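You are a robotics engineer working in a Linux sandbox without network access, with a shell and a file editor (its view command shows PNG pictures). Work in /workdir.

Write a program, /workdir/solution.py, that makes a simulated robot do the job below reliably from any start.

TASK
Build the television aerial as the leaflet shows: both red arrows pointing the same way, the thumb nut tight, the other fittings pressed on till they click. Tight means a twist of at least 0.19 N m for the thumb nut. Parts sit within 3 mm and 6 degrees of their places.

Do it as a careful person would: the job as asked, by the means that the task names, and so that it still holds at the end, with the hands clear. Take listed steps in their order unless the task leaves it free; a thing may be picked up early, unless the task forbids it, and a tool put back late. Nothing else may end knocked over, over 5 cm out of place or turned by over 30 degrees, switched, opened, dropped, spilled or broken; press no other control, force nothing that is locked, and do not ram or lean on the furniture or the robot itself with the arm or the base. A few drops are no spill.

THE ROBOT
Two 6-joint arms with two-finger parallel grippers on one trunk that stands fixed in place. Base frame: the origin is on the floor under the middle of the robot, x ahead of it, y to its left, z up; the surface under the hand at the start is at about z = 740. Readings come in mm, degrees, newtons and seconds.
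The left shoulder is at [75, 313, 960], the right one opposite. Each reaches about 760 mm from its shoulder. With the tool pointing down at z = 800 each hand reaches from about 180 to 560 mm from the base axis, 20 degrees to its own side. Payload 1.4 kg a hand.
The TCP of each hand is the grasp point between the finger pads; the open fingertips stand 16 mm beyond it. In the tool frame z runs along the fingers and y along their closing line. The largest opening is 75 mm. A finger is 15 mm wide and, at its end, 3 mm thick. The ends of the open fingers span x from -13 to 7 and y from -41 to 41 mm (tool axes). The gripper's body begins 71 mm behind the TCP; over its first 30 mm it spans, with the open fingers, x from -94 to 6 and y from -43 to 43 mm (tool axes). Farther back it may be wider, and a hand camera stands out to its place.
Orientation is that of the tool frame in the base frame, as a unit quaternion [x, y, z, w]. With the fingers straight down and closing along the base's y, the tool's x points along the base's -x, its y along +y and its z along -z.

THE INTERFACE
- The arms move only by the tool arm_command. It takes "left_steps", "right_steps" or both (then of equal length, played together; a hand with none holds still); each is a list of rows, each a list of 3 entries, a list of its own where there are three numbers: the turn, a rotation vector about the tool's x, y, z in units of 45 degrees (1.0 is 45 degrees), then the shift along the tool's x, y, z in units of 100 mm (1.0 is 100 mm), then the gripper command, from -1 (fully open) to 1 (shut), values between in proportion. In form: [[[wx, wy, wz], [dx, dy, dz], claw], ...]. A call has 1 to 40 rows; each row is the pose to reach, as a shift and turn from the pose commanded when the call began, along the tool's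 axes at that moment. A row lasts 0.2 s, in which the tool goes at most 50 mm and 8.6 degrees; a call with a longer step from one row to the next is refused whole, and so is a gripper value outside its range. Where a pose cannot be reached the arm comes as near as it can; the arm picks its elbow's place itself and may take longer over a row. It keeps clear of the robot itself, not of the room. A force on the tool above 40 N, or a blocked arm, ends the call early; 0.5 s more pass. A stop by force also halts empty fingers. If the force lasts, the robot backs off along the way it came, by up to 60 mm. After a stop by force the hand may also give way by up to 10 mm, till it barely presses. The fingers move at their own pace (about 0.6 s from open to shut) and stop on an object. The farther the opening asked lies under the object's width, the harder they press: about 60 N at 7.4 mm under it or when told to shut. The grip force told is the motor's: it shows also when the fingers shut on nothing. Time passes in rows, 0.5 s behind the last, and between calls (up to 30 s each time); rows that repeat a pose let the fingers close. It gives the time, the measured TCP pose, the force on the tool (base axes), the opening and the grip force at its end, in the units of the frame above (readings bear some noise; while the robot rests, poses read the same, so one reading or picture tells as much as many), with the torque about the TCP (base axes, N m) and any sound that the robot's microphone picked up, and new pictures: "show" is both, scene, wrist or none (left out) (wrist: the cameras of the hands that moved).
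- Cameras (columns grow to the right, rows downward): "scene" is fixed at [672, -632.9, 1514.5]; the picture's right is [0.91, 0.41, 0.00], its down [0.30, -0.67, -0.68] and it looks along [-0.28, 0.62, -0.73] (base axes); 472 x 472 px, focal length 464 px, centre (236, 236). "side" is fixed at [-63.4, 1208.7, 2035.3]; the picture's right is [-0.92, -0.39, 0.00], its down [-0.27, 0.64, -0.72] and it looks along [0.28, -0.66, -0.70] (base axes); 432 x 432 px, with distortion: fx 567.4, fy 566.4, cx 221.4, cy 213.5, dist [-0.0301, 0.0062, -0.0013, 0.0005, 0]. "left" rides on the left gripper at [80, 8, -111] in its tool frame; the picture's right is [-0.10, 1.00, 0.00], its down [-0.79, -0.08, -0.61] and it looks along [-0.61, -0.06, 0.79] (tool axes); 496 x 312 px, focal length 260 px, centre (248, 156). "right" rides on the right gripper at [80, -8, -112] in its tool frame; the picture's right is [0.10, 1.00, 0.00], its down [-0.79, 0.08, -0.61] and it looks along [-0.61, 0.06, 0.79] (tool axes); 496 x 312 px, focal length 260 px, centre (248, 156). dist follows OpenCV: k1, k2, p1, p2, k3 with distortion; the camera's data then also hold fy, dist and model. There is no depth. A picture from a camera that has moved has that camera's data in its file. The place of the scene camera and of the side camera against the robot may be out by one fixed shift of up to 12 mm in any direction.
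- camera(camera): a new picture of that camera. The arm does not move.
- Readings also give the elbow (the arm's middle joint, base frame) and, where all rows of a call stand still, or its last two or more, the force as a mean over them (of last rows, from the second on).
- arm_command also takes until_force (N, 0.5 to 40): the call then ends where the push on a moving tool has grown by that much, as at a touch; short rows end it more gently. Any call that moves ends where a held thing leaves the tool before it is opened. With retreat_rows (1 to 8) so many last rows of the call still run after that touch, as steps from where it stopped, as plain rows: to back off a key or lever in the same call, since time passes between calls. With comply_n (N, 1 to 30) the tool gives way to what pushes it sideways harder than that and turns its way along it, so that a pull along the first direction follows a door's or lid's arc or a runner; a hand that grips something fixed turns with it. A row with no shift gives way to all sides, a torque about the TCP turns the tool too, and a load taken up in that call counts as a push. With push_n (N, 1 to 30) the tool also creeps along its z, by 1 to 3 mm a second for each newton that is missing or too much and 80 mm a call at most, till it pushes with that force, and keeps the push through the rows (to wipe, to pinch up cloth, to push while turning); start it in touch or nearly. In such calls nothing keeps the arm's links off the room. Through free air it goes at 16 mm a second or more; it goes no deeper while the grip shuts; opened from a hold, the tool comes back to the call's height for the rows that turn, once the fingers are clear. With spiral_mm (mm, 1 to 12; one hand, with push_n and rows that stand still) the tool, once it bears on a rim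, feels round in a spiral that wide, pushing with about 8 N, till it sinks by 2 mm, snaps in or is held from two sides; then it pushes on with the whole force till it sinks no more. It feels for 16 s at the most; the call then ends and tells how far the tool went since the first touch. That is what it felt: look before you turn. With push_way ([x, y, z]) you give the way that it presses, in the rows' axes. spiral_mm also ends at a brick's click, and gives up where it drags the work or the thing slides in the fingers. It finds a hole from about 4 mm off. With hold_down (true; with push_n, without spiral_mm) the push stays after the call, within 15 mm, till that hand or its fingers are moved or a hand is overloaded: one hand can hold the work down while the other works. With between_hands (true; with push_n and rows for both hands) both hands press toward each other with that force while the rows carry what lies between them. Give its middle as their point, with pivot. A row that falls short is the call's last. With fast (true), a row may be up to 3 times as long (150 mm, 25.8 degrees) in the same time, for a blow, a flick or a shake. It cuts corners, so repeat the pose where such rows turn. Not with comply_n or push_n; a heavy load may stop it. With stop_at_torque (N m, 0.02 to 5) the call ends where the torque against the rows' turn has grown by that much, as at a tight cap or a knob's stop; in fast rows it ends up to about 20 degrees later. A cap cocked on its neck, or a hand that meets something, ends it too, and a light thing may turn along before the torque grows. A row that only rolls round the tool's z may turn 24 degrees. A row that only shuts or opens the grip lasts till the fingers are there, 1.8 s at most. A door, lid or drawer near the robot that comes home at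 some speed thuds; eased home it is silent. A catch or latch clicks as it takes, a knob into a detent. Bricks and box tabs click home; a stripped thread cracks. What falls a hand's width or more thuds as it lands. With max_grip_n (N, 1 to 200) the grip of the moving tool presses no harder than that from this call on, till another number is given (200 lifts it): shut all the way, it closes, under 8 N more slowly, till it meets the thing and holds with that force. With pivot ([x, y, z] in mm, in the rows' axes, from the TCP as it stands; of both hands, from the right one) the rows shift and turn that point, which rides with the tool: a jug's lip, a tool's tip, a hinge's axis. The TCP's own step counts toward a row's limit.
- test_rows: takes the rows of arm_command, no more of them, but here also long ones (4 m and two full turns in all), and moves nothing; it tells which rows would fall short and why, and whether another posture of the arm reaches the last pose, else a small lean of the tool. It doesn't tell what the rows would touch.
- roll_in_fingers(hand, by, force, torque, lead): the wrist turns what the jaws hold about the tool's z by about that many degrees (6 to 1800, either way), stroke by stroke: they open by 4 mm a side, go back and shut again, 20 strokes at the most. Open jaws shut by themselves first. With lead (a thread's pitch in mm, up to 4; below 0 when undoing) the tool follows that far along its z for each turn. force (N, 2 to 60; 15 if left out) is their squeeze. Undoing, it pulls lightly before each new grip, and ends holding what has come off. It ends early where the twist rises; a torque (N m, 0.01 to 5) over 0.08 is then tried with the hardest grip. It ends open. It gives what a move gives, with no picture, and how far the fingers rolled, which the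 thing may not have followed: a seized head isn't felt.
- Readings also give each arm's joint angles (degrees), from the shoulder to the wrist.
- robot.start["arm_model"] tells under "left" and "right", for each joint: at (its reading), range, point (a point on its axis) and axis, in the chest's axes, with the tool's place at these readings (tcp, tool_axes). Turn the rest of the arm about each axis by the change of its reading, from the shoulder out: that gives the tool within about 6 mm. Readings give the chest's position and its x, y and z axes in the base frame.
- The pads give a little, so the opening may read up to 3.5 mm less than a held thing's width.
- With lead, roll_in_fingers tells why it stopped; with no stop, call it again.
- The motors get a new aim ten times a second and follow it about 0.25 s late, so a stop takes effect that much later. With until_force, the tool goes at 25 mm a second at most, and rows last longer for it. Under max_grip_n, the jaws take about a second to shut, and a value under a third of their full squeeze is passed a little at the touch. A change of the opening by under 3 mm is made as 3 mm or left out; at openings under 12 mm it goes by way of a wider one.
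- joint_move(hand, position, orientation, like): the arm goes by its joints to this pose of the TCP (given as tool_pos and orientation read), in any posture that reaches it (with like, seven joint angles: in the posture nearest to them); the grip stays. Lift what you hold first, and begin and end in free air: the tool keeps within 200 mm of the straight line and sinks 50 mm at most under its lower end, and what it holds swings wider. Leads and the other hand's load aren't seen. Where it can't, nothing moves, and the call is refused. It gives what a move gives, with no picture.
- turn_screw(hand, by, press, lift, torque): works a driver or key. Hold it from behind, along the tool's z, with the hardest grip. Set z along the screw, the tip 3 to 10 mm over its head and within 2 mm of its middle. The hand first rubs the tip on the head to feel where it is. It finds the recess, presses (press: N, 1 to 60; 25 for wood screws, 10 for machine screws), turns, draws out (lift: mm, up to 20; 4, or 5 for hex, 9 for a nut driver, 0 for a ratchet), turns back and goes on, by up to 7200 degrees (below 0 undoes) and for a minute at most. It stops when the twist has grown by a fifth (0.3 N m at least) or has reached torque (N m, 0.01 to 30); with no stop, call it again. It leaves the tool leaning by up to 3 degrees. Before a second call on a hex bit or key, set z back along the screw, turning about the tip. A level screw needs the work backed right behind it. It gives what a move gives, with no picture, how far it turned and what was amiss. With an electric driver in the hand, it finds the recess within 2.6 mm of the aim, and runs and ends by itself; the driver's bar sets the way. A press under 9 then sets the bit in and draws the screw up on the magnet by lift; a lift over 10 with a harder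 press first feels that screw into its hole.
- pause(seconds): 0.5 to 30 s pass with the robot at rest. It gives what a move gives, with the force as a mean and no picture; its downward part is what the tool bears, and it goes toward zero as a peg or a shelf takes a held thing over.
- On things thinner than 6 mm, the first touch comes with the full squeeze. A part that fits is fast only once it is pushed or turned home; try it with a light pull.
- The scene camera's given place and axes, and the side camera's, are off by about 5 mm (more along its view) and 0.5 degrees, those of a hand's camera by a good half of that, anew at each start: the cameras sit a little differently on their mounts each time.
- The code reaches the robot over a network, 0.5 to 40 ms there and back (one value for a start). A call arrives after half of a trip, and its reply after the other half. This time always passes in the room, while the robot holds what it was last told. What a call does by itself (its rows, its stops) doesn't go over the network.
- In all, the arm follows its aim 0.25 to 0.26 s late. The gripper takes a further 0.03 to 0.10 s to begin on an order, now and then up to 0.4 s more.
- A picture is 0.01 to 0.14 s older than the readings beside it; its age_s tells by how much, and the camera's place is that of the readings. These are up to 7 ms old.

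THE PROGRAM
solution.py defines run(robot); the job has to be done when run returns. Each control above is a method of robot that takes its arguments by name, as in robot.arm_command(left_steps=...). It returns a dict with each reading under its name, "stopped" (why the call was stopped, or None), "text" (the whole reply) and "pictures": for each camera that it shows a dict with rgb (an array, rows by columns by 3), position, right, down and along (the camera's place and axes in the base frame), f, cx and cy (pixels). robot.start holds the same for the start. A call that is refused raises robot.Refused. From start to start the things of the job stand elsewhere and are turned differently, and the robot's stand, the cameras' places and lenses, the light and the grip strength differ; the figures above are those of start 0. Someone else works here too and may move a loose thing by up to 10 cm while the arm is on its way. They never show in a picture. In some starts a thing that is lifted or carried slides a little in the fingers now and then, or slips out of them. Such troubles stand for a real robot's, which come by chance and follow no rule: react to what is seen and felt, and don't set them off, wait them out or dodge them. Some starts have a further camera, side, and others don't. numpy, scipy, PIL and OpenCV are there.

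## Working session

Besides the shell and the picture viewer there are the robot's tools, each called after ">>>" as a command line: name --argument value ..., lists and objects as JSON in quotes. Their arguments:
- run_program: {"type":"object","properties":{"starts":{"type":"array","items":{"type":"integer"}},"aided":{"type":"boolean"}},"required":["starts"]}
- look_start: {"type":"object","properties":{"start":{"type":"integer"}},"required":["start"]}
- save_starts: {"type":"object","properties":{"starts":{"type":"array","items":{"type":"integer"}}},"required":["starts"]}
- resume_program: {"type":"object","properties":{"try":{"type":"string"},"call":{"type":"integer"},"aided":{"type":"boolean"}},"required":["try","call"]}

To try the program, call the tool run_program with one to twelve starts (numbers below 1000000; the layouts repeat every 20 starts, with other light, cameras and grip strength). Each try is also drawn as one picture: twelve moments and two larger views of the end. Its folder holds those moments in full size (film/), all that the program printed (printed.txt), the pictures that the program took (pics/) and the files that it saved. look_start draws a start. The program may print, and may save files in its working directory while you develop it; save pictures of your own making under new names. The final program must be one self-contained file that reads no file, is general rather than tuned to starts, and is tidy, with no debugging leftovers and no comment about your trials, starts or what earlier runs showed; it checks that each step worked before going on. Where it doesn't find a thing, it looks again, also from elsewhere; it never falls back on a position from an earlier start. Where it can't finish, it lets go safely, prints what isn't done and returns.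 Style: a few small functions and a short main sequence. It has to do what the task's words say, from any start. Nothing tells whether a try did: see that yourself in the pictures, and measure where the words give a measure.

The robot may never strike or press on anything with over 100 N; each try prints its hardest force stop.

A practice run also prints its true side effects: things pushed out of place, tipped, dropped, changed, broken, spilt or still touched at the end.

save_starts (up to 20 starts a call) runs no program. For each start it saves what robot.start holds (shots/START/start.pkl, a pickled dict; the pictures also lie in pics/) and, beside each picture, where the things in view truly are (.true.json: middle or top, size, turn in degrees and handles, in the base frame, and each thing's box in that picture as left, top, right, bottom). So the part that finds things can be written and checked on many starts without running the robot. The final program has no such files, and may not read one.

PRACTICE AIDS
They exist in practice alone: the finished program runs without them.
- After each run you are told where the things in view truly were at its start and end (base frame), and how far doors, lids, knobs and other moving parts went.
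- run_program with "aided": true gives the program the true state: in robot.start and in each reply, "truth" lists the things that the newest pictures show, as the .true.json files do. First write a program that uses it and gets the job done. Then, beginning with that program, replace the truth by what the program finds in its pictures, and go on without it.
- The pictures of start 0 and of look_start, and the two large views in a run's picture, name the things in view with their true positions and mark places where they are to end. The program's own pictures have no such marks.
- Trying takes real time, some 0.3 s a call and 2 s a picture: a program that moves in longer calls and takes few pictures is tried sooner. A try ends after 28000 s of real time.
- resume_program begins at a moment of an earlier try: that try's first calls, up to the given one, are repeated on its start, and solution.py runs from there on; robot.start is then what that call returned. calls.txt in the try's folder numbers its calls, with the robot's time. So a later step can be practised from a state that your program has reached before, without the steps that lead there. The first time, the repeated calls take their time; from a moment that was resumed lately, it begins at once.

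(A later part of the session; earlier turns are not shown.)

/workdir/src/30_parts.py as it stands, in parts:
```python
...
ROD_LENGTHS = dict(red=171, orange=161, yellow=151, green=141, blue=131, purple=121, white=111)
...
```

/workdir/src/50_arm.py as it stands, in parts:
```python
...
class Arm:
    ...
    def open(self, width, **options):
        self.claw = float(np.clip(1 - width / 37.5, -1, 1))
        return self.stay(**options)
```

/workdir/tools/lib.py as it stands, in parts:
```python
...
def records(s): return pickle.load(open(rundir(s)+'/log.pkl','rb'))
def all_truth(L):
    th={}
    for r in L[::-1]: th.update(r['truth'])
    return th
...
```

```bash
cd /workdir && cat src/60_world.py src/70_moves.py
```

```text
# ---------------------------------------------------------------- where things are

PLAY = .13
BEAM = Shape().box(400, 880, 780, 852, x=-47, see=0)
TRUNK = as_boxes(np.array([cuboid((-100, -448, 775), (162, 448, 859)), cuboid((-100, -85, 850), (110, 85, 1500))]))
BENCH = Shape().box(1000, 2400, TABLE - 50, TABLE, x=600, see=0)


class World:
    """A Kalman filter over the arms' joint errors, the cameras' mounts and the poses of the parts."""

    def __init__(self, robot):
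        self.robot, self.parts, self.area = robot, make_kit(), None
        self.arms = [Arm(robot, hand, 33 * k) for k, hand in enumerate(SIDE)]
        for k, part in enumerate(self.parts.values()):
            part.state = 66 + 6 * k
        self.P = np.zeros((66 + 6 * len(self.parts),) * 2)
        for arm in self.arms:
            k = slice(arm.state, arm.state + 33)
            self.P[k, k] = np.diag(np.r_[[PLAY] * 6, 1, 1, 1, 3, 3, 3.5, .4 * SAG + .02, [.25] * 6, [15] * 3,
                                         3, 3, 4, np.radians([.3] * 3)] ** 2)
            usual = inverse(arm.hand, pointing((350, 250 * SIDE[arm.hand], 820)))
            self.correct(self.swing(arm, usual, arm.frames(usual)[6])[:3], np.eye(3) / 5 ** 2, np.zeros(3))

    def reset(self, k, covariance):
        self.P[k:k + 6] = self.P[:, k:k + 6] = 0
        self.P[k:k + 6, k:k + 6] = covariance

    def loosen(self, part, covariance):
        self.P[part.state:part.state + 6, part.state:part.state + 6] += covariance

    def put(self, part, pose, covariance, holder=None):
        part.pose, part.holder = pose, holder
        self.reset(part.state, covariance)

    def known(self):
        return [part for part in self.parts.values() if part.pose is not None]

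    def where(self, thing):
        if isinstance(thing, Arm):
            return thing.tool
        return self.where(thing.holder) @ thing.pose if thing.holder else thing.pose

    def group(self, root):
        """The parts that move with a part or an arm."""
        return [part for part in self.known() if root in part.lineage()]

    def ground(self, points):
        """The height of what a thing would lie on: the table, a board or the foot."""
        z = np.full(np.shape(points)[:-1], TABLE)
        for part in self.known():
            if part.seat is None and not part.holder:
                inside = (np.abs(apply(inv(part.pose), points))[..., :2] < part.body.max(0)[:2]).all(-1)
                z = np.where(inside, TABLE + part.body[:, 2].max(), z)
        return z

    def boxes(self, parts, back=np.eye(4)):
        return np.concatenate([np.zeros((0, 8, 3))] + [apply(back @ self.where(part), part.shape.boxes) for part in parts])

    def swing(self, arm, read, pose):
        """How a pose that rides on a hand changes with the state."""
        J, back = np.zeros((6, len(self.P))), inv(pose)
        joints = np.transpose([adjoint(back @ F)[:, 3 + a] for F, a in zip(arm.frames(read + arm.error(read)), JOINT_AXES)])
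        J[:, arm.state:arm.state + 24] = np.radians(np.tile(joints, 4)) * arm.causes(read).ravel()
        J[:3, arm.state + 24:arm.state + 27] = back[:3, :3]
        return J

    def sensitivity(self, view, part):
        """How a part's pose, as a camera saw it, changes with the state."""
        pose, k = self.where(part), view.arm.state
        J = -self.swing(view.arm, view.read, pose)
        J[:, k + 27:k + 33] = -adjoint(inv(pose) @ view.camera)
        for link in part.lineage():
            if isinstance(link, Arm):
                J += self.swing(link, link.read, pose)
            else:
                J[:, link.state:link.state + 6] = adjoint(inv(pose) @ self.where(link))
        return J

    def correct(self, J, H, g):
        """Takes in a measurement given by its information H and its pull g."""
        K = self.P @ J.T @ np.linalg.inv(np.eye(len(H)) + H @ J @ self.P @ J.T)
        self.P -= K @ H @ J @ self.P
        self.P = (self.P + self.P.T) / 2
        d = K @ g
        for arm in self.arms:
            errors, origin, mount = np.split(d[arm.state:arm.state + 33], [24, 27])
            arm.errors, arm.origin = arm.errors + errors.reshape(4, 6), arm.origin + origin
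            arm.mount = arm.mount @ step(mount)
        for part in self.known():
            part.pose = part.pose @ step(d[part.state:part.state + 6])

    def age(self, arm):
        """An arm's play changes as it travels."""
        keep, k = np.exp(-arm.travel / 40), slice(arm.state, arm.state + 6)
        arm.errors[0], arm.travel = arm.errors[0] * keep, 0.0
        self.P[k] *= keep
        self.P[:, k] *= keep
        self.P[k, k] += np.eye(6) * PLAY ** 2 * (1 - keep ** 2)

    def obstacles(self, arm, without=()):
        bodies = [BENCH.boxes, BEAM.boxes]
        for other in self.arms:
            if other is not arm:
                hand = np.array([cuboid(B.min(0), B.max(0)) for B in self.hand(other)])
                bodies.append(self.bodies(other, other.q, hand))
        loose = [part for part in self.known() if not set(part.lineage()) & {*self.arms, *without}]
        return as_boxes(np.concatenate(bodies + [self.boxes(loose)]))

    def bodies(self, arm, q, hand=None):
        frames = arm.frames(q)
        hand = self.hand(arm) if hand is None else hand
        return np.r_[apply(frames[6], hand), [apply(frames[3], WRIST), apply(frames[2], FOREARM)]]

    def room(self, arm, q, hand, boxes):
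        """The least gap between an arm in a posture and the things round it, the robot itself included."""
        F = chain(arm.hand, q - arm.error(q))
        own = as_boxes(np.array([apply(F[0], POST), apply(F[1], UPPER_ARM)]))
        own = [np.concatenate(pair) for pair in zip(own, TRUNK)]
        return min(separation(self.bodies(arm, q, hand), boxes), 3 * separation(apply(F[6], hand[:10]), own) + 6)

    def hand(self, arm):
        return np.r_[hand_bodies(arm.width), self.boxes(self.group(arm), inv(arm.tool))]

    # ------------------------------------------------------------ seeing

    def picture(self, arm):
        pictures = arm.reply.pop('pictures', None) or {}
        if arm.hand not in pictures:
            pictures = self.robot.camera(camera=arm.hand)['pictures']
        view = View(pictures[arm.hand])
        view.arm, view.read, view.hand = arm, arm.read, hand_shape(arm.width)
        for each in self.arms:
            self.age(each)
        arm.view = view
        return self.refresh(view)

    def recall(self, view):
        """Goes back to an earlier picture, when the arm's play was another."""
        if view is not view.arm.view:
            view.arm.view, view.arm.travel = view, np.inf
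            self.age(view.arm)
        return self.refresh(view)

    def snapshot(self):
        return (self.P.copy(), [(arm.errors.copy(), arm.origin, arm.mount, arm.view) for arm in self.arms],
                [(part.pose, part.holder) for part in self.parts.values()])

    def go_back(self, snapshot):
        self.P = snapshot[0].copy()
        for arm, (errors, *others) in zip(self.arms, snapshot[1]):
            arm.errors, arm.origin, arm.mount, arm.view = errors.copy(), *others
        for part, (pose, holder) in zip(self.parts.values(), snapshot[2]):
            part.pose, part.holder = pose, holder

    def refresh(self, view):
        """Works out anew where the camera is and what stands in its way."""
        arm = view.arm
        view.camera = arm.tool_at(view.read) @ arm.mount
        view.screens, back = [], inv(view.camera)
        view.screen(view.hand, inv(arm.mount), 1.2)
        view.screen(BEAM, back, 4)
        for part in self.known():
            view.screen(part.shape, back @ self.where(part), .5 if part.seat is not None else -1.5)
        return view

    def measure(self, view, shape, C0, J, slack=1.0):
        """Fits a shape that is expected at C0. Gives the fit's quality, its size and its correction."""
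        S = J @ self.P @ J.T * slack ** 2 + spread(.15, .15, .15, .1, .1, .1)
        points, normals, _ = view.outline(shape, C0)
        if len(points) < 12:
            return 0, 0, None
        G = view.jacobian(C0, points, normals)
        doubt, start = np.sqrt(((G @ S) * G).sum(1).mean()), C0
        if doubt > 2:
            axis, rolls = unit(apply(C0, points).mean(0)), np.arange(-8, 9, 2) if doubt > 6 else [0]
            start = max((view.slide(shape, turn(axis, roll) @ C0, 3 * doubt) for roll in rolls), key=lambda s: s[0])[1]
        prior = np.linalg.inv(S * 2)
        C, H, quality, n = view.fit(shape, C0, prior, (7, 4, 3, 2) if doubt > 2 else (4, 2.5, 2), start)
        floor = np.linalg.inv(np.eye(6) + H @ (spread(.15, .15, .15, .1, .1, .1) + spread(0, 0, .3, 0, 0, 0, about=inv(frame(C[:3, :3])))))
        return quality, n, (J, floor @ H, floor @ (H + prior) @ gap(C0, C))

    def track(self, view, part, least=.5, slack=1.0):
        """Corrects the state by what a picture shows of a part. Gives the share of its outline
        that was found, and the number of points looked for."""
        self.recall(view)
        quality, n, correction = self.measure(view, part.shape, inv(view.camera) @ self.where(part),
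                                              self.sensitivity(view, part), slack)
        if n < 12:
            return 0, 0
        if quality > least:
            self.correct(*correction)
            self.refresh(view)
        return quality, n

    def find_mount(self, view):
        """The fingers in the picture tell how the camera sits on the hand."""
        arm, J = view.arm, np.zeros((6, len(self.P)))
        J[:, arm.state + 27:arm.state + 33] = -adjoint(arm.mount)
        prior = np.linalg.inv(J @ self.P @ J.T * 2 + spread(.2, .2, .2, .1, .1, .1))
        screens, view.screens = view.screens, []
        C, H, quality, n = view.fit(view.hand, inv(arm.mount), prior, (12, 8, 5, 3, 2))
        if quality > .4:
            floor = np.linalg.inv(np.eye(6) + H @ spread(.3, .3, .3, .15, .15, .15))
            self.correct(J, floor @ H, floor @ (H + prior) @ gap(inv(arm.mount), C))
        self.refresh(view)
        return quality


# ---------------------------------------------------------------- getting about

def lifted(arm, q, z):
    """A posture with the tool raised to a height, and drawn in as far as that needs."""
    G = arm.frames(q)[6]
    G[2, 3] = max(G[2, 3], z)
    inward = unit((shoulder(arm.hand) - G[:3, 3]) * [1, 1, 0])
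    Q = arm.solve(np.array([shift(inward * d) @ G for d in range(0, 200, 10)]))
    return np.clip(Q[np.argmax((Q[:, 2] > 35) & (Q[:, 3] < 95))], LOW + 3 + arm.errors[1], HIGH - 3 + arm.errors[1])


def rest(hand):
    return inverse(hand, pointing((270, 420 * SIDE[hand], 1000), 25 * SIDE[hand], 10))


def route(world, arm, goal):
    """Postures that lead to the goal posture with room to spare."""
    boxes, hand, start = world.obstacles(arm), world.hand(arm), arm.q
    ends = [world.room(arm, q, hand, boxes) for q in (start, goal)]

    def margin(path, enough):
        steps = [np.linspace(a, b, int(norm((b - a) * [8, 8, 6, 4, 3, 3]) / 14) + 2)[1:] for a, b in zip(path, path[1:])]
        postures, worst = np.concatenate(steps), FAR
        for k in np.random.default_rng(0).permutation(len(postures)):
            need = min(24, ends[0] - 1 + 1.5 * k, ends[1] - 1 + 1.5 * (len(postures) - 1 - k))
            room = world.room(arm, postures[k], hand, boxes)
            worst = min(worst, room - need, 100 * (room - min(*ends, 6) + 1.5))
            if worst < enough:
                break
        return worst

    heights = [forward(arm.hand, q)[2, 3] for q in (start, goal)]
    paths = [[start, goal]]
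    for z in sorted([min(heights) + 30, *(max(heights) + np.array([0, 35, 70, 110, 160, 220]))]):
        up, down = lifted(arm, start, z), lifted(arm, goal, z)
        paths += [[start, up, goal], [start, down, goal], [start, up, down, goal]]
    paths += [[start, path[1], rest(arm.hand), path[2], goal] for path in paths[3::3]]
    best, chosen = -25, None
    for path in paths:
        value = margin(path, best)
        if value > best:
            best, chosen = value, path
        if best >= 0:
            break
    if chosen is None:
        raise Trouble('no free way for the %s arm' % arm.hand)
    return [q for k, q in enumerate(chosen) if k == 0 or np.abs(q - chosen[k - 1]).max() > .3 or k == len(chosen) - 1]


def travel(world, arm, goal, **options):
    """Takes an arm through free air to a posture or a tool pose."""
    q = arm.solve(goal) if goal.ndim == 2 else goal
    if not arm.sweep(route(world, arm, q), **options):
        raise Trouble('the %s arm was stopped on its way' % arm.hand)


def effort(arm, Q):
    return norm((Q - arm.q) * [1, 1, .7, .5, .5, .4])


def viewpoint(world, arm, point, distance, unlike=(), room=18):
    """A posture whose camera has a clear view of a point, from another direction than those given."""
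    sight = unit(np.array([-.33, 0, .94]))
    poses = np.array([pointing((0, 0, 0), yaw, pitch) for yaw in range(-180, 180, 15) for pitch in (-20, -5, 10, 25, 40)])
    spans = np.repeat([1, 1.2, 1.5, 2], len(poses))
    poses = np.tile(poses, (4, 1, 1))
    ways = poses[:, :3, :3] @ sight
    poses[:, :3, 3] = point - ways * distance * spans[:, None] - poses[:, :3, :3] @ arm.mount[:3, 3]
    Q = arm.solve(poses)
    cost = effort(arm, Q) + 200 * spans + 40 * np.abs(ways[:, 2] + .88)
    for other in unlike:
        cost += 200 * np.exp(-(norm(ways - other) / .45) ** 2)
    boxes, hand = world.obstacles(arm), world.hand(arm)
    tall = [(BEAM, np.eye(4))] + [(p.shape, inv(world.where(p))) for p in world.known()
                                  if arm not in p.lineage() and norm(world.where(p)[:2, 3] - point[:2]) > 20]
    for k in np.argsort(cost):
        eye = apply(poses[k], arm.mount[:3, 3])
        if arm.leeway(Q[k]) > 7 and world.room(arm, Q[k], hand, boxes) > room and not any(
                hidden(S.solids, apply(M, eye), apply(M, [point - 30 * ways[k]]), 10)[0] for S, M in tall):
            return Q[k], ways[k]
    return None, None


def look_at(world, arm, point, distance=170, unlike=None, room=18):
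    """Takes a picture of a point; its direction is added to the list `unlike`."""
    q, way = viewpoint(world, arm, np.asarray(point, float), distance, unlike or (), room)
    if q is None:
        return None
    travel(world, arm, q, show=True)
    if unlike is not None:
        unlike.append(way)
    return world.picture(arm)
```

```bash
cd /workdir && cat src/75_find.py src/80_hands.py exp/common.py exp/t3.py
```

```text
# ---------------------------------------------------------------- finding things

CELL = 4.0
FOUND = .52


def grid(low, high):
    return np.stack(np.meshgrid(*(np.arange(a, b, CELL) for a, b in zip(low[:2], high[:2])), [0], indexing='ij'), -1)[:, :, 0]


def overhead(views, images, points):
    """The pictures, or maps made of them, read off at a grid of points."""
    total = weight = 0
    for view, image in zip(views, images):
        Q = apply(inv(view.camera), points)
        uv = view.pixels(Q).astype('f4')
        w = (cv2.remap(view.free, uv, None, cv2.INTER_NEAREST) * (300 / norm(Q)) ** 3)[..., None]
        total, weight = total + w * cv2.remap(image, uv, None, cv2.INTER_LINEAR).reshape(*uv.shape[:2], -1), weight + w
    return (total / (weight + .03)).astype('f4')


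def footprint(half, yaw):
    """A filter that weighs the inside of a turned rectangle against a band round it."""
    band = 8 + .4 * min(min(half), 30)
    span = np.arange(-np.ceil((norm(half) + band + 4) / CELL), np.ceil((norm(half) + band + 4) / CELL) + 1) * CELL
    points = np.stack(np.meshgrid(span, span, indexing='ij'), -1) @ turn(Z, yaw)[:2, :2]
    beyond = (np.abs(points) - half).max(-1)
    inside, outside = np.clip(-beyond / CELL, 0, 1), (beyond > 4) & (beyond < 4 + band)
    return inside / inside.sum() - .8 * outside / outside.sum()


def yaws_of(part, rest, fine):
    """The turns about the upright that make a resting part look different, in steps of `fine` mm at its ends."""
    upright = abs(rest[2, 2]) > .9
    period = 360 / len(part.turns) if upright else 360
    count = period / np.degrees(fine / norm(apply(rest, part.shape.boxes)[..., :2]).max())
    return np.linspace(0, period, 1 if period < 20 else int(np.clip(count, period / 20, period / 3)), endpoint=False)


def patches(world, part, views, area, rests):
    """Places in an area where the pictures have a part's colour and size, the likeliest first.
    Gives each with the resting poses that suit it."""
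    size = norm(part.body - part.middle)[0]
    points = grid(area[0] - size - 20, area[1] + size + 20)
    points[..., 2] = world.ground(points)
    for view in views:
        view.free = world.recall(view).uncovered()
    colours = [likeness(cv2.GaussianBlur(view.image, (0, 0), .8) / view.arm.white, part.colours) for view in views]
    pale = part.colours[0][2] > 1.5
    busy = overhead(views, [view.corners() for view in views], points + 6 * Z)[..., 0] if pale else None
    poses, scores = [], []
    for rest in rests:
        corners = apply(rest, part.body)
        low, high = corners.min(0), corners.max(0)
        levels = np.linspace(low[2], high[2], 2 * int((high - low)[2] / 30) + 3)[1::2]
        solid = np.min([overhead(views, colours, points + z * Z) for z in levels], 0)[..., 0]
        for yaw in yaws_of(part, rest, 14):
            score = cv2.filter2D(solid, -1, footprint(high[:2], yaw), borderType=cv2.BORDER_CONSTANT)
            poses.append((rest, yaw))
            scores.append((score + .12 * solid) * busy if pale else score)
    scores = np.array(scores) * ((points[..., :2] > area[0]) & (points[..., :2] < area[1])).all(-1)
    best = scores.max(0)
    peaks = np.argwhere((best == cv2.dilate(best, np.ones((9, 9)))) & (best > .3 * best.max()))
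    for i, j in sorted(peaks, key=lambda k: -best[tuple(k)])[:8 if size < 60 else 2]:
        near = scores[:, max(i - 1, 0):i + 2, max(j - 1, 0):j + 2].max((1, 2))
        yield points[i, j], [pose for pose, score in zip(poses, near) if score > .85 * best[i, j] or size < 60]


def seeing(views, part, pose):
    """The views that show a part in some pose, the best first."""
    def merit(view):
        return len(view.outline(part.shape, inv(view.camera) @ pose)[0])
    merits = [merit(view) for view in views]
    return [views[k] for k in np.argsort(merits)[::-1] if merits[k] > max(12, .5 * max(merits))]


def laid(world, part, view, C, rest):
    """A pose that was seen by a camera, moved along the line of sight till the part rests."""
    pose = view.camera @ C
    middle, eye = apply(pose, part.middle), view.camera[:3, 3]
    height = world.ground(middle) + apply(rest, part.middle)[2]
    middle = eye + (middle - eye) * (height - eye[2]) / (middle[2] - eye[2])
    return shift(*middle[:2], world.ground(middle)) @ turn(Z, yaw_of(pose @ inv(rest))) @ rest


def guesses(world, part, view, place, poses):
    """The resting poses near a place whose outlines match a picture best."""
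    back, radius = inv(view.camera), 14 * view.f / norm(place - view.camera[:3, 3])
    reach = norm(part.shape.boxes - part.middle).max()

    def tried(rest, yaw):
        return (*view.slide(part.shape, back @ shift(place) @ turn(Z, yaw) @ rest, radius), rest, yaw)

    found = []
    for rest in part.rests:
        coarse = sorted((tried(r, yaw) for r, yaw in poses if r is rest), key=lambda t: -t[0])
        for first in [t for k, t in enumerate(coarse[:4]) if all(abs((t[3] - u[3] + 180) % 360 - 180) > 45 for u in coarse[:k])]:
            steps = np.degrees(np.array([-7, -3.5, 3.5, 7]) / reach) * (len(coarse) > 1 or reach > 60)
            found.append(max([first] + [tried(rest, first[3] + step) for step in steps if step], key=lambda t: t[0]))
    return [(score, laid(world, part, view, C, rest)) for score, C, rest, _ in found]


def doubt(part, pose, level, height, tilt, yaw):
    """The covariance of a part's pose from deviations of its middle and of its turn, in the room's axes."""
    return spread(level, level, height, tilt, tilt, yaw, about=shift(part.middle) @ frame(pose[:3, :3].T))


def hue_match(world, part, views):
    """How far the pictures have the part's colour where it is thought to be, and red where its arrow is."""
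    inner = part.middle + .5 * (part.body - part.middle)
    shares = []
    for points, colours in ((inner, part.colours), ([part.arrow] if part.arrow else [], [PAINT['red']])):
        seen = []
        for view in views if len(points) else ():
            C = inv(world.refresh(view).camera) @ world.where(part)
            ok = view.in_sight(part.shape if points is not inner else Shape(), C, np.array(points), part.shape)
            seen += list(likeness(view.colours(view.pixels(apply(C, points))[None])[0] / view.arm.white, colours)[ok])
        shares.append(min(1, np.mean(seen) / .4) if seen else 1)
    return .6 + .4 * min(shares)


def weigh(world, part, views, trials):
    """Fits a part to pictures from several first poses, and keeps the fit that explains most, if that is good."""
    before, results = world.snapshot(), []
    for pose, covariance, favour in trials:
        world.put(part, pose, covariance)
        quality, n = np.array([world.track(view, part, .4) for view in views]).T
        quality = quality * hue_match(world, part, views)
        results.append(((quality - .4) @ n * favour, quality @ n / (n.sum() + 1e-6), world.snapshot()))
        world.go_back(before)
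    _, quality, after = max(results, key=lambda r: r[0], default=(0, 0, None))
    if quality > FOUND:
        world.go_back(after)
    return quality


def find(world, part, views, area, rests=None, level=4):
    """Searches an area, given by two corners, for a part in some pictures. True if it was found."""
    part.pose = part.holder = None
    found = []
    for place, poses in patches(world, part, views, np.array(area), rests or part.rests):
        for view in seeing(views, part, shift(place) @ turn(Z, poses[0][1]) @ poses[0][0])[:1]:
            found += guesses(world, part, view, place, poses)
    found.sort(key=lambda f: -f[0])
    before, best = world.snapshot(), (FOUND, None)
    for score, pose in found[:8]:
        shown = seeing(views, part, pose)[:3]
        if score > .55 * found[0][0] and shown:
            quality = weigh(world, part, shown, [(pose, doubt(part, pose, level, .7, .7, 3), 1)])
            best = max(best, (quality + .02 * pose[2, 2] * (quality > FOUND), world.snapshot()), key=lambda b: b[0])
            world.go_back(before)
    world.go_back(best[1] or before)
    return part.pose is not None


# ---------------------------------------------------------------- taking and placing

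BACK_OFF = 45


def strain(arm, Q):
    """A price for postures near the joints' limits."""
    spare = arm.leeway(Q)
    return np.where(spare < 6, np.inf, np.maximum(0, 25 - spare) * 2 + np.maximum(0, 60 - Q[..., 2]) / 2)


class Plan:
    """How an arm is to take a part and where it is to leave it."""

    def __init__(self, arm, way, target, opening, cost):
        self.arm, (self.grip, self.width, _, self.firm) = arm, way
        self.target, self.opening, self.cost = target, opening, cost


def fitting(world, arm, part, way, pose, boxes, rise):
    """The room that the hand has at a part in some pose, and the opening that suits; None if it has none."""
    grip, width = way[:2]
    G = pose @ grip
    Q = arm.solve(np.array([G, G @ shift(0, 0, -BACK_OFF), shift(0, 0, rise) @ G]))
    if arm.leeway(Q).min() < 5:
        return None
    own = as_boxes(apply(inv(grip), part.shape.boxes))
    for opening in (width + 16, width + 10, width + 6):
        hand = hand_bodies(opening)
        tips = np.r_[hand, apply(shift(0, 0, -12), hand[[0, 3]])]
        room = min(world.room(arm, q, tips, boxes) for q in Q[:2])
        if room > .5 and separation(hand[[1, 2, 4, 5, 6, 7, 8, 9]], own) > 1 and world.room(arm, Q[2], hand, boxes) > .5:
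            return min(room, 2 + world.room(arm, Q[0], hand[[1, 2, 4, 5, 6, 7, 8, 9, 9, 9]], boxes) / 3), opening
    return None


def plan_move(world, arm, part, targets, ways=None, pose=None, rise=25):
    """The best way for an arm to take a part and to leave it in one of the target poses."""
    ways, pose = part.ways if ways is None else ways, part.pose if pose is None else pose
    boxes, held = world.obstacles(arm, [part]), np.array([way[0] for way in ways])
    here, there = arm.solve(pose @ held), arm.solve(np.array(targets)[:, None] @ held)
    cost = np.array([way[2] for way in ways]) + strain(arm, here) + strain(arm, there) + np.abs(there - here).max(-1) / 12
    checked, best = {}, None
    for n, k in enumerate(np.argsort(cost, None)):
        t, g = divmod(k, len(ways))
        if cost[t, g] > (best.cost if best else 1e6) or len(checked) > 400:
            break
        if g not in checked:
            checked[g] = fitting(world, arm, part, ways[g], pose, boxes, rise)
        if checked[g]:
            checked[t, g] = fitting(world, arm, part, ways[g], targets[t], boxes, rise)
        if checked[g] and checked[t, g]:
            total = cost[t, g] + sum(3 * max(0, 8 - room) + ways[g][1] + 16 - opening for room, opening in (checked[g], checked[t, g]))
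            if best is None or total < best.cost:
                best = Plan(arm, ways[g], targets[t], (checked[g][1], checked[t, g][1]), total)
    return best


def take_hold(world, arm, part, plan):
    """Books a part as held, centred between the fingers and square to them."""
    pose = inv(arm.tool) @ part.pose
    pad = apply(plan.grip, PAD)
    seen = apply(pose, pad)
    pose = shift(seen * [1, 0, 1]) @ aligning(pose[:3, :3] @ plan.grip[:3, 1], Y) @ shift(-seen) @ pose
    world.put(part, pose, spread(1, .3, 1, 1, 1.5, 1, about=inv(pose) @ shift(PAD)), arm)
    arm.load = part


def let_go(world, arm, opening, pose=None):
    part, arm.load = arm.load, None
    world.put(part, world.where(part) if pose is None else pose, spread(1, 1, 1, 1, 1, 1))
    arm.open(opening)

import pickle
NAMES={'aerial foot':'foot','aerial boom':'boom','aerial mast':'mast','dipole lid':'lid','gain knob':'knob','loop dipole':'dipole','reflector grid':'reflector','thick washer':'washer','thumb nut':'nut'}
def truths(reply):
    out={}
    for t in reply.get('truth') or []:
        n=NAMES.get(t['name'])
        if 'director' in t['name']: n={v:k for k,v in ROD_LENGTHS.items()}[int(round(t['size'][1]))]
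        if n: out[n]=t
    return out
def truth_pose(n,t):
    M=shift(*t['centre'][:2],t['foot_top_z'][0])@turn(Z,t['yaw'])
    if n=='boom': M=M@shift(-3,0,0)
    return M
LOG=[]
def keep(view,tag,**k):
    a=view.arm
    LOG.append(dict(rgb=view.rgb,f=view.f,cx=view.centre[0]+.5,cy=view.centre[1]+.5,hand=a.hand,read=a.read.copy(),q=a.q.copy(),mount=a.mount.copy(),camera=view.camera.copy(),width=a.width,tag=tag,truth=truths(a.reply),t=a.reply['t'],**k))
def dump(): pickle.dump(LOG,open('log.pkl','wb'))
np.set_printoptions(precision=2,suppress=True,linewidth=170)
def aided_start(robot,views=6):
    w=World(robot); th=truths(robot.start)
    for a in w.arms:
        v=w.picture(a); print('mount',w.find_mount(v))
    for n,t in th.items(): w.put(w.parts[n],truth_pose(n,t),spread(.4,.4,.2,.05,.05,.4) if n=='foot' else spread(1.5,1.5,.3,.3,.3,1))
    foot=w.parts['foot']
    for a in w.arms:
        travel(w,a,rest(a.hand))
    for a in w.arms:
        dirs=[]
        for k in range(views):
            v=look_at(w,a,foot.pose[:3,3]+[0,0,30],260 if k<2 else 200,dirs,room=35 if k<2 else 20)
            if k<3: w.find_mount(v)
            q=w.track(v,foot); keep(v,'foot',quality=q)
        print(a.hand,q,a.errors[1],a.origin)
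        travel(w,a,rest(a.hand))
    return w,th
CALLS=[]
_call=Arm.call
def _logged(self,rows,show=None,**o):
    r=_call(self,rows,show,**o); h=self.hand
    CALLS.append(dict(hand=h,cmd=inverse(h,self.command),read=self.read.copy(),F=np.array(r[h+'_ft_force']),T=np.array(r[h+'_torque']),t=r['t'],n=len(rows),o=o,stopped=r['stopped'],way=self.way.copy(),width=self.width,joints=r.get(h+'_joint angles'),text=[l for l in r['text'].split('\n') if not l.startswith(('t:','left_','right_','chest','truth'))]))
    return r
Arm.call=_logged
def dump(): pickle.dump(LOG,open('log.pkl','wb')); pickle.dump(CALLS,open('calls.pkl','wb'))
import glob
def save(w,tag='',**more):
    t=max(a.reply['t'] for a in w.arms)
    ref=lambda v:('@arm',v.hand) if isinstance(v,Arm) else ('@part',v.name) if isinstance(v,Part) else v
    S=dict(P=w.P,more=more,tag=tag,arms=[{k:ref(v) for k,v in vars(a).items() if k not in('robot','reply')} for a in w.arms],
           parts={n:{k:ref(v) for k,v in vars(p).items() if k not in('shape','ways','turns','middle')} for n,p in w.parts.items()},
           world={k:v for k,v in vars(w).items() if k not in('robot','arms','parts','P','views')})
    pickle.dump(S,open('state_%.1f.pkl'%t,'wb')); print('SAVED',tag,'%.1f'%t)
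def restore(robot):
    fs=sorted(glob.glob('/workdir/runs/*/state_%.1f.pkl'%robot.start['t']))
    if not fs: return None
    S=pickle.load(open(fs[-1],'rb')); w=World(robot); w.P=S['P']; print('RESTORED',fs[-1],S['tag'])
    A={a.hand:a for a in w.arms}
    un=lambda v:(A if v[0]=='@arm' else w.parts)[v[1]] if isinstance(v,tuple) and len(v)==2 and isinstance(v[0],str) and v[0][:1]=='@' else v
    for a,d in zip(w.arms,S['arms']): vars(a).update({k:un(v) for k,v in d.items()})
    for n,d in S['parts'].items(): vars(w.parts[n]).update({k:un(v) for k,v in d.items()})
    vars(w).update(S['world']); w.more=S['more']
    return w
def extra(r,h):
    skip=('t:','left_','right_','chest','left joints','right joints','truth')
    return [l for l in r['text'].split('\n') if l and not l.startswith(skip)]
def tr(a,n):
    t=truths(a.reply).get(n); return t and '%s(%d %d %d y%d t%d z%d-%d)'%(n,*t['centre'],t['yaw'],t['tilt'],*t['foot_top_z'])
def snap(w,a,*parts,tag='',least=.45):
    v=w.picture(a); qs=[w.track(v,p,least) for p in parts]; keep(v,tag,poses={p.name:w.where(p) for p in w.known()}); print(' seen',tag,[q and round(float(q),2) for q in qs]); return v
D=np.array([1,1,1,57.3,57.3,57.3])
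def pick(w,part,plan):
    a=plan.arm; a.claw=1-min(75,plan.opening[0])/37.5
    travel(w,a,part.pose@plan.grip@shift(0,0,-BACK_OFF),show=True); snap(w,a,part,tag='pre')
    a.line(part.pose@plan.grip@shift(0,0,-16),show=True); snap(w,a,part,tag='at')
    a.line(part.pose@plan.grip,4,free=False)
    a.claw=1; r=a.stay(); print(' closed',part.name,a.width,a.force,gap(part.pose@plan.grip,a.tool)*D); take_hold(w,a,part,plan)
    a.line(shift(0,0,30)@a.tool,8,show=True); snap(w,a,part,tag='held'); print(' inhand',gap(inv(plan.grip),part.pose)*D,a.width,w.where(part)[:3,3],tr(a,part.name))
def seat_of(w,part):
    now=w.where(part); S=min(w.where(part.base)@part.seat@part.turns,key=lambda M:apart(M,now)[1])
    return S@turn(Z,yaw_of(inv(S)@now)) if len(part.turns)>2 else S
def wobble(a,Gof,z,amp,n=24):
    legs=[(3,Gof(shift(0,0,z)))]
    for j in range(n):
        A=amp*min(.25+j/12,1,(n-j)/5); d=np.array([np.cos(j*.8),np.sin(j*.8),0])
        legs.append((1,Gof(shift(A*d+z*Z)@turn(np.cross(Z,d),A*.4))))
    a.glide(*legs,(2,Gof(shift(0,0,z))),free=False)
def enter(w,part,plan,also=()):
    a=plan.arm; base=part.base; d=part.depth; top=d+(14 if part.name=='boom' else 0)
    travel(w,a,shift(0,0,top+20)@plan.target@inv(part.pose),show=True); snap(w,a,*also,base,part,tag='hover')
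    a.line(seat_of(w,part)@shift(0,0,top+5)@inv(part.pose),6,show=True); snap(w,a,*also,base,part,tag='near')
    S=seat_of(w,part); Gof=lambda M:S@M@inv(part.pose); e=lambda:gap(S,w.where(part))*D
    a.line(Gof(shift(0,0,top+3)),2); print(' above',e())
    a.line(Gof(shift(0,0,d-4)),1.2,free=False); print(' down',e(),a.force,a.sounds)
    for amp in (3,6,6):
        if e()[2]<d-2: break
        wobble(a,Gof,d-4,amp); print(' wob',amp,e(),a.force,a.sounds)
    a.line(Gof(shift(0,0,-3)),2,free=False,show=True); print(' low',e(),a.force,a.sounds,tr(a,part.name),tr(a,base.name))
    return S
def push(w,part,S,Fs):
    a=part.holder
    for F in Fs:
        a.bear(-F*Z,w.where(part)[:3,3]); print(' F',F,gap(S,w.where(part))*D,a.force,a.sounds)
        if a.sounds: break
    a.sounds.clear(); a.relax(show=True); print(' rest',gap(S,w.where(part))*D,tr(a,part.name),tr(a,part.base.name),tr(a,'foot'))
def release(w,part,plan,S):
    a=plan.arm; a.load=None; w.put(part,inv(w.where(part.base))@S,spread(.4,.4,.7,.5,.5,1),part.base); a.open(plan.opening[1]); a.line(a.tool@shift(0,0,-BACK_OFF),10,show=True)
    snap(w,a,part.base,part,tag='left'); print(' sits',gap(inv(w.where(part.base))@S,part.pose)*D,tr(a,part.name),a.sounds)
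def best_plan(w,part,targets,arms=None,**k):
    P=[p for p in (plan_move(w,a,part,targets,**k) for a in arms or w.arms) if p]; p=min(P,key=lambda p:p.cost)
    print('plan',part.name,p.arm.hand,round(p.cost),p.opening,p.arm.solve(part.pose@p.grip).round(),p.arm.solve(p.target@p.grip).round()); return p
def seats(w,part): return w.where(part.base)@part.seat@part.turns
def fit_on(w,name,Fs=(4,6,8,10,13,16,20,24),also=(),targets=None):
    part=w.parts[name]; plan=best_plan(w,part,seats(w,part) if targets is None else targets)
    for a in w.arms:
        if a is not plan.arm and np.abs(a.q-rest(a.hand)).max()>3: travel(w,a,rest(a.hand))
    pick(w,part,plan); S=enter(w,part,plan,also); push(w,part,S,Fs); release(w,part,plan,S); save(w,name)
```

```bash
cd /workdir && cat tools/lib.py /tmp/b.py exp/d2.py exp/e7.py
```

```text
import glob as _g
exec(''.join(open(f).read() for f in sorted(_g.glob('/workdir/src/[1-8]*.py')))+open('/workdir/exp/common.py').read())
def load(run):
    out=[]
    for r in pickle.load(open(f'/workdir/runs/{run}/log.pkl','rb')):
        v=View(r); v.r=r; v.camera=r['camera']; v.hand=hand_shape(r['width']); v.screens=[(v.hand,r['mount'],1.2),(BEAM,v.camera,4)]; out.append(v)
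    return out
def draw(v,items,scale=3,g=1.6,box=None):
    im=cv2.resize(np.ascontiguousarray(v.rgb[:,:,::-1]),None,fx=scale,fy=scale,interpolation=cv2.INTER_CUBIC); im=(255*(im/255.)**(1/g)).astype(np.uint8)
    for shape,C,*col in items:
        P=v.outline(shape,C,2.)[0]
        for u in (v.pixels(apply(C,P))+.5)*scale-.5: cv2.circle(im,tuple(int(round(a)) for a in u),0,col[0] if col else (0,255,255),-1)
    if box is not None:
        (u,w),(a,b)=box; im=cv2.getRectSubPix(im,(a,b),(float(round((u+.5)*scale))+.5*((a+1)%2),float(round((w+.5)*scale))+.5*((b+1)%2)))
    return np.ascontiguousarray(im[::-1,::-1])
def sheet(ims,c,out='/workdir/v/a.png'):
    H=max(i.shape[0] for i in ims); W=max(i.shape[1] for i in ims); o=np.zeros((H*-(-len(ims)//c),W*c,3),np.uint8)
    for k,i in enumerate(ims): o[k//c*H:k//c*H+i.shape[0],k%c*W:k%c*W+i.shape[1]]=i
    cv2.imwrite(out,o)
def start_truth(s):
    import json; th={}
    for f in _g.glob(f'/workdir/shots/{s%20}/pics/*.true.json'): th.update(truths({'truth':json.load(open(f))['things']}))
    return th
def calibrate(build,theta,obs,sig=1.5,iters=10,spans=(4,2),fixed=()):
    names=[k for k in theta if k not in fixed]; t0=dict(theta)
    for it in range(iters):
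        cache={}; n=len(names); A=np.eye(n)/sig**2; b=-np.array([theta[k]-t0[k] for k in names])/sig**2; gs=[]; rs=[]
        for o in obs:
            arg=o.get('arg')
            if arg not in cache: cache[arg]=[build(theta,arg)]+[build({**theta,k:theta[k]+.02},arg) for k in names]
            S=cache[arg]; v=o['view']; C=o['C']; P,nn,tr=v.outline(S[0],C); e,t=v.sampled
            if len(P)<10: continue
            span=max(spans[1],spans[0]-it*(spans[0]-spans[1])/max(1,iters-3))
            off,w=v.edges(v.pixels(apply(C,P)),nn,round(span)+1); sg=span*.3
            k=w*np.exp(-.5*(off/sg)**2); tot=k.sum(1); wt=tot/(tot+.15); r=(k*off).sum(1)/(tot+1e-9)
            J=v.jacobian(C,P,nn); Jt=np.array([((s.edges[e,:3]+t[:,None]*(s.edges[e,3:6]-s.edges[e,:3])-P)*J[:,:3]).sum(1)/.02 for s in S[1:]]).T
            W=wt/.5*tr**2; g=dict(H=o['prior']+J.T@(J*W[:,None]),b=-o['prior']@gap(o['C0'],C)+J.T@(W*r),B=J.T@(Jt*W[:,None]),o=o); gs.append(g)
            A+=Jt.T@(Jt*W[:,None]); b+=Jt.T@(W*r); rs.append((np.sqrt((wt*r*r).sum()/wt.sum()),(w*np.exp(-.5*(off/.7)**2)).max(1).mean())); o['q']=rs[-1]
        for g in gs: K=np.linalg.solve(g['H'],g['B']); A-=g['B'].T@K; b-=K.T@g['b']
        d=np.linalg.solve(A,b)*1.3
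        for k,x in zip(names,d): theta[k]+=x
        for g in gs: g['o']['C']=g['o']['C']@step(np.linalg.solve(g['H'],g['b']-g['B']@d))
    print(len(rs),'rms,quality',np.mean(rs,0).round(2),' '.join(f'{k}={theta[k]:.2f}±{s:.2f}' for k,s in zip(names,np.sqrt(np.diag(np.linalg.inv(A))))))
    print('  mean shift',np.mean([gap(o['C0'],o['C'])*[1,1,1,57,57,57] for o in obs],0),'sd',np.std([gap(o['C0'],o['C'])*[1,1,1,57,57,57] for o in obs],0))
    return theta
class Fake:
    def __init__(s,t=0,start=3):
        s.start=pickle.load(open(f'/workdir/shots/{start%20}/start.pkl','rb')); s.start['t']=t
def rundir(s): return sorted(_g.glob(f'/workdir/runs/02[567]_start{s}'))[-1]
def records(s): return pickle.load(open(rundir(s)+'/log.pkl','rb'))
def all_truth(L):
    th={}
    for r in L[::-1]: th.update(r['truth'])
    return th
def view_of(w,r):
    a=w.arms[r['hand']=='right']; a.read=r['read']; a.width=r['width']; a.travel=100; a.reply={'pictures':{a.hand:r}}
    v=w.picture(a); v.r=r; return v
def calibrated(s):
    cams=pickle.load(open('/workdir/v/cams.pkl','rb'))[s]; out=[]
    for r,(cam,mount) in zip(records(s),cams):
        if cam is None: continue
        v=View(r); v.r=r; v.camera=cam; v.hand=hand_shape(r['width']); v.screen(v.hand,inv(mount),1.2); v.screen(BEAM,inv(cam),4); out.append(v)
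    return out
def mosaic(V,x0,x1,y0,y1,res,z=748):
    xs,ys=np.meshgrid(np.arange(x1,x0,-res),np.arange(y1,y0,-res),indexing='ij'); P=np.stack([xs,ys,0*xs+z],-1); out=np.zeros(xs.shape+(3,)); best=np.zeros(xs.shape)
    for v in V:
        C=inv(v.camera); Q=apply(C,P); uv=v.pixels(Q); sub=P[::4,::4]
        ok=v.in_sight(Shape(),C,sub.reshape(-1,3)).reshape(sub.shape[:2]); ok=cv2.erode(cv2.resize(ok.astype('u1'),xs.shape[::-1],interpolation=cv2.INTER_NEAREST),np.ones((9,9)))
        wgt=ok*(v.camera[2,3]-z)/norm(Q)**2; m=wgt>best; out[m]=v.colours(uv)[m]; best[m]=wgt[m]
    return np.ascontiguousarray((255*(out[...,::-1]/255)**.7).astype('u1'))
exec(open('/workdir/tools/lib.py').read())
import time,sys
def centre(p):
    B=p.shape.boxes.reshape(-1,3); return apply(p.pose,(B.min(0)+B.max(0))/2)
def report(w,th,n,off):
    p=w.parts[n]
    if p.pose is None: return f'{n[:4]}:MISS'
    if n not in th: return ''
    t=th[n]; d=norm((centre(p)-off-t['centre'])[:2]); tilt=np.degrees(np.arccos(np.clip(p.pose[2,2],-1,1)))
    per=360/len(p.turns); dy=(yaw_of(p.pose)-t['yaw']+per/2)%per-per/2
    bad=d>12 or abs(tilt-t['tilt'])>40 or (not t['tilt'] and abs(dy)>8 and per>20)
    return f'{n[:4]}:'+(f'BAD({d:.0f},T{tilt:.0f}/{t["tilt"]},y{dy:.0f})' if bad else f'{d:.0f}')
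def survey(s):
    L=records(s); th=all_truth(L); w=World(Fake(0,s)); V=[]; t0=time.time()
    for r in L:
        if r['tag'] in('start','survey'):
            v=view_of(w,r); w.find_mount(v)
            if r['tag']=='survey': V.append(v)
    for a in w.arms: a.white=np.median([v.white() for v in V if v.arm is a],0)
    K=w.parts; foot=K['foot']
    for v in (V[3],V[9],V[2],V[8]):
        if find(w,foot,[v],((200,-250),(680,300)),level=30): break
    for v in seeing(V,foot,foot.pose): w.track(v,foot)
    for n,a,area in (('fittings board',1,((250,-560),(650,-100))),('rod board',0,((250,100),(650,560)))):
        if find(w,K[n],V[6*a:6*a+6],area,level=15):
            for v in V: w.track(v,K[n]); w.track(v,foot)
    around=lambda p,m:(lambda B:(B.min(0)[:2]-m,B.max(0)[:2]+m))(w.boxes([K[q] for q in p]).reshape(-1,3))
    for n,p in list(K.items())[3:]:
        area=around(['fittings board','rod board'],30) if n=='boom' else around(['rod board'],100) if n in ROD_LENGTHS else around(['fittings board'],60)
        find(w,p,V,area,p.rests[:1] if n in('boom','mast','dipole','reflector','lid','nut') else None)
    off=centre(foot)-th['foot']['centre']
    print(s,round(time.time()-t0),off[:2].round(),' '.join(report(w,th,n,off) for n in K),flush=True)
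    return w,V,th
if __name__=='__main__':
  for s in map(int,sys.argv[1:]): survey(s)
def run(robot):
    try:
        w=World(robot); L,R=w.arms; th=truths(robot.start)
        for a in w.arms:
            v=w.picture(a); w.find_mount(v); keep(v,'start')
        for a in w.arms: travel(w,a,rest(a.hand))
        for a in w.arms:
            s=SIDE[a.hand]
            for x,y,p in ((250,450,-18),(250,280,-18),(255,100,-18),(390,100,0),(410,280,0),(410,450,0)):
                q=a.solve(pointing((x,y*s,950),0,p))
                if not a.sweep([a.q,q],show=True): print('short',a.hand,x,y,(a.q-q).round(1))
                v=w.picture(a); w.find_mount(v); keep(v,'survey'); th.update(truths(a.reply))
            travel(w,a,rest(a.hand))
        for n,t in th.items(): w.put(w.parts[n],truth_pose(n,t),spread(.4,.4,.2,.05,.05,.4) if n=='foot' else spread(1.5,1.5,.3,.3,.3,1))
        foot=w.parts['foot']
        for a in w.arms:
            dirs=[]
            for k in range(3):
                v=look_at(w,a,foot.pose[:3,3]+[0,0,30],260 if k<2 else 200,dirs,room=40 if k<2 else 25) if 0 else look_at(w,a,foot.pose[:3,3]+[0,0,30],260 if k<2 else 200,dirs,room=35 if k<2 else 25)
                if v: q=w.track(v,foot); keep(v,'foot',quality=q)
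            for n in ([c for c in ROD_LENGTHS if c in th and th[c]['tilt']]+['white','orange'][th['orange']['tilt']==0:][:1] if a is L else ['knob','lid','washer','nut','dipole']):
                dirs=[]
                for k in range(2 if th[n]['tilt'] or n=='knob' else 1):
                    v=look_at(w,a,np.array(th[n]['centre'],float),170,dirs,room=25)
                    if v: keep(v,n)
            travel(w,a,rest(a.hand))
        LOG[0]['all']=th
    finally: dump()
def run(robot):
    try:
        w=restore(robot); L,R=w.arms; K=w.parts; nut=K['nut']; a=R; S=w.more['S']; grip=inv(nut.pose)
        z=gap(S,w.where(nut))[2]+1; yaw=0
        G=lambda z,yaw:S@shift(0,0,z)@turn(Z,yaw)@grip
        ys=[y for y in range(40,-300,-2) if abs(a.solve(G(z,y))[5])<106 and y>-230]; y0,y1=ys[0],ys[-1]; print(y0,y1,min(leeway(a.solve(G(z,y))) for y in ys))
        tz=lambda:a.reply['right_torque'][2]
        for k in range(16):
            n=int((yaw-y1)/8)+1
            ok=a.follow(a.solve(np.array([G(z-(3 if k<2 else 1),y) for y in np.linspace(yaw,y1,n+1)])),free=False,stop_at_torque=.12,show=True,max_grip_n=15)
            P=gap(S,a.tool@inv(grip))*D; P=inv(S)@a.tool@inv(grip)
            print(k,a.reply['t'],ok,P[:3,3],round(yaw_of(P)),tz(),a.force,a.width,a.sounds,tr(a,'nut'),tr(a,'foot'),CALLS[-2]['text'] if not ok else '',CALLS[-2]['T'] if not ok else '')
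            z=(truths(a.reply)['nut']['foot_top_z'][0]-874.6) if 'nut' in truths(a.reply) else z
            if not ok: break
            a.relax(); a.open(35); a.follow(a.solve(np.array([G(z,y) for y in np.r_[np.linspace(y1,y0,28),y0]]))); yaw=y0
            a.claw=1; a.stay(max_grip_n=15)
        a.relax(); save(w,'snug',S=S,grip=grip)
    finally: dump()
```

View /workdir/start0/pics/000_scene.png

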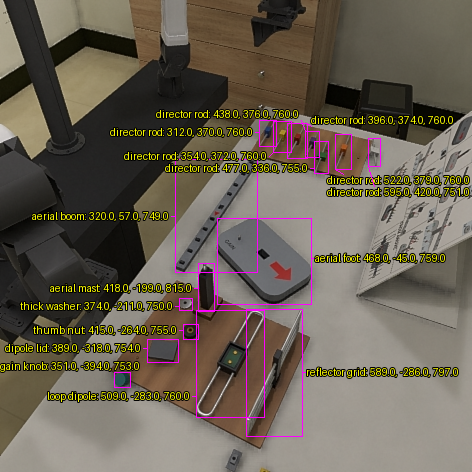

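```bash
cd /workdir && cat > tools/tab2.py <<'E'
exec(open('/workdir/tools/lib.py').read())
for s in range(20,40):
    th=all_truth(records(s)); 
    f=lambda n:'%d,%d,y%d'%(*th[n]['centre'][:2],th[n]['yaw'])+(',t%d'%th[n]['tilt'] if th[n]['tilt'] else '')
    print(s%20,'F',f('foot'),'B',f('boom'),'M',f('mast'),'R',f('reflector'),'K',f('knob'),'|',' '.join(n[0]+':'+f(n) for n in ROD_LENGTHS if n in th and th[n]['tilt']),'| st',[tuple(int(x) for x in th[n]['centre'][:2]) for n in ROD_LENGTHS if n in th and not th[n]['tilt']][:2])
print(th['red'])
E
python tools/tab2.py
```

```text
0 F 468,-45,y-29 B 320,57,y-90 M 418,-199,y-92 R 589,-286,y-2 K 351,-394,y-172,t32 | g:477,336,y4,t90 w:595,420,y4,t73 | st [(396, 374), (522, 379)]
1 F 505,102,y85 B 358,111,y-83 M 439,-143,y-90 R 614,-224,y0 K 369,-130,y-44 | r:449,437,y180,t90 w:653,455,y-50,t90 | st [(573, 455), (405, 456)]
2 F 509,52,y-76 B 321,117,y-91 M 385,-140,y-91 R 559,-222,y-1 K 423,-345,y-151 | g:480,442,y24,t90 w:574,381,y166,t90 | st [(401, 425), (527, 428)]
3 F 379,-1,y125 B 214,-3,y-93 M 280,-248,y-90 R 455,-328,y0 K 324,-226,y103 | y:257,300,y170,t90 | st [(297, 343), (422, 330)]
4 F 387,46,y-133 B 222,107,y-89 M 280,-148,y-90 R 455,-228,y0 K 208,-356,y-52 | r:306,474,y6,t90 y:263,461,y173,t90 g:374,401,y-6,t90 w:500,420,y14,t90 | st [(426, 413), (216, 422)]
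5 F 456,-41,y-52 B 267,8,y-87 M 330,-248,y-90 R 505,-328,y0 K 254,-211,y-2,t33 | b:232,367,y-3,t90 w:540,338,y-5,t90 | st [(355, 327), (480, 316)]
6 F 452,180,y176 B 264,116,y-86 M 346,-139,y-91 R 520,-223,y-1 K 340,-351,y90,t90 | w:535,502,y-27,t69 | st [(335, 429), (461, 432)]
7 F 487,31,y67 B 321,-43,y-89 M 380,-298,y-90 R 555,-378,y0 K 270,-463,y94,t90 | y:362,349,y178,t90 b:289,334,y172,t125 w:611,360,y-141,t90 | st [(394, 297), (519, 280)]
8 F 359,86,y57 B 209,40,y87 M 280,-198,y-90 R 455,-278,y0 K 181,-364,y-156,t26 | w:469,405,y2,t68 | st [(273, 350), (399, 355)]
9 F 390,62,y48 B 223,26,y-94 M 288,-243,y-89 R 464,-321,y1 K 197,-447,y7 | o:491,325,y-4,t117 b:206,383,y44,t90 p:425,353,y169,t90 | st [(297, 341), (255, 343)]
10 F 360,-71,y80 B 216,18,y-82 M 280,-248,y-90 R 455,-328,y0 K 219,-321,y-83 | w:491,377,y-20,t92 | st [(285, 332), (411, 326)]
11 F 476,138,y-88 B 339,58,y-86 M 380,-198,y-90 R 555,-278,y0 K 358,-370,y-152 | w:651,437,y-45,t90 | st [(388, 382), (514, 395)]
12 F 452,12,y57 B 263,53,y-90 M 313,-192,y-91 R 487,-276,y-1 K 325,-374,y153 | w:506,390,y3,t90 | st [(319, 384), (445, 377)]
13 F 510,-6,y57 B 304,-61,y-88 M 395,-345,y-89 R 571,-421,y1 K 306,-379,y133 | w:589,236,y0,t111 | st [(393, 249), (519, 249)]
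14 F 493,110,y110 B 328,63,y-82 M 376,-200,y-91 R 550,-283,y-1 K 281,-392,y50,t33 | w:574,447,y-58,t90 | st [(399, 395), (525, 393)]
15 F 563,53,y74 B 362,15,y-94 M 462,-241,y-90 R 637,-320,y0 K 488,-404,y6 | o:646,400,y59,t112 g:516,379,y4,t90 b:352,338,y11,t90 w:616,280,y15,t90 | st [(446, 322), (404, 321)]
16 F 503,110,y68 B 308,110,y-86 M 380,-148,y-90 R 555,-228,y0 K 296,-215,y-123 | w:596,457,y42,t90 | st [(390, 439), (516, 436)]
17 F 478,-79,y-126 B 313,-39,y-91 M 380,-298,y-90 R 555,-378,y0 K 308,-288,y116 | o:548,253,y6,t90 y:371,311,y6,t90 b:295,255,y173,t110 | st [(411, 284), (495, 288)]
18 F 380,-18,y-36 B 213,18,y-94 M 285,-250,y-92 R 457,-336,y-2 K 423,-256,y-92 |  | st [(276, 349), (402, 342)]
19 F 377,52,y4 B 203,-40,y-85 M 280,-298,y-90 R 455,-378,y0 K 186,-267,y148,t34 | b:195,316,y179,t90 p:337,253,y167,t90 | st [(294, 281), (419, 269)]
{'name': 'director rod', 'centre': [294.0, 281.0, 760.0], 'size': [14.0, 171.0, 24.0], 'yaw': -5.0, 'tilt': 0, 'foot_top_z': [748.0, 772.0]}
```

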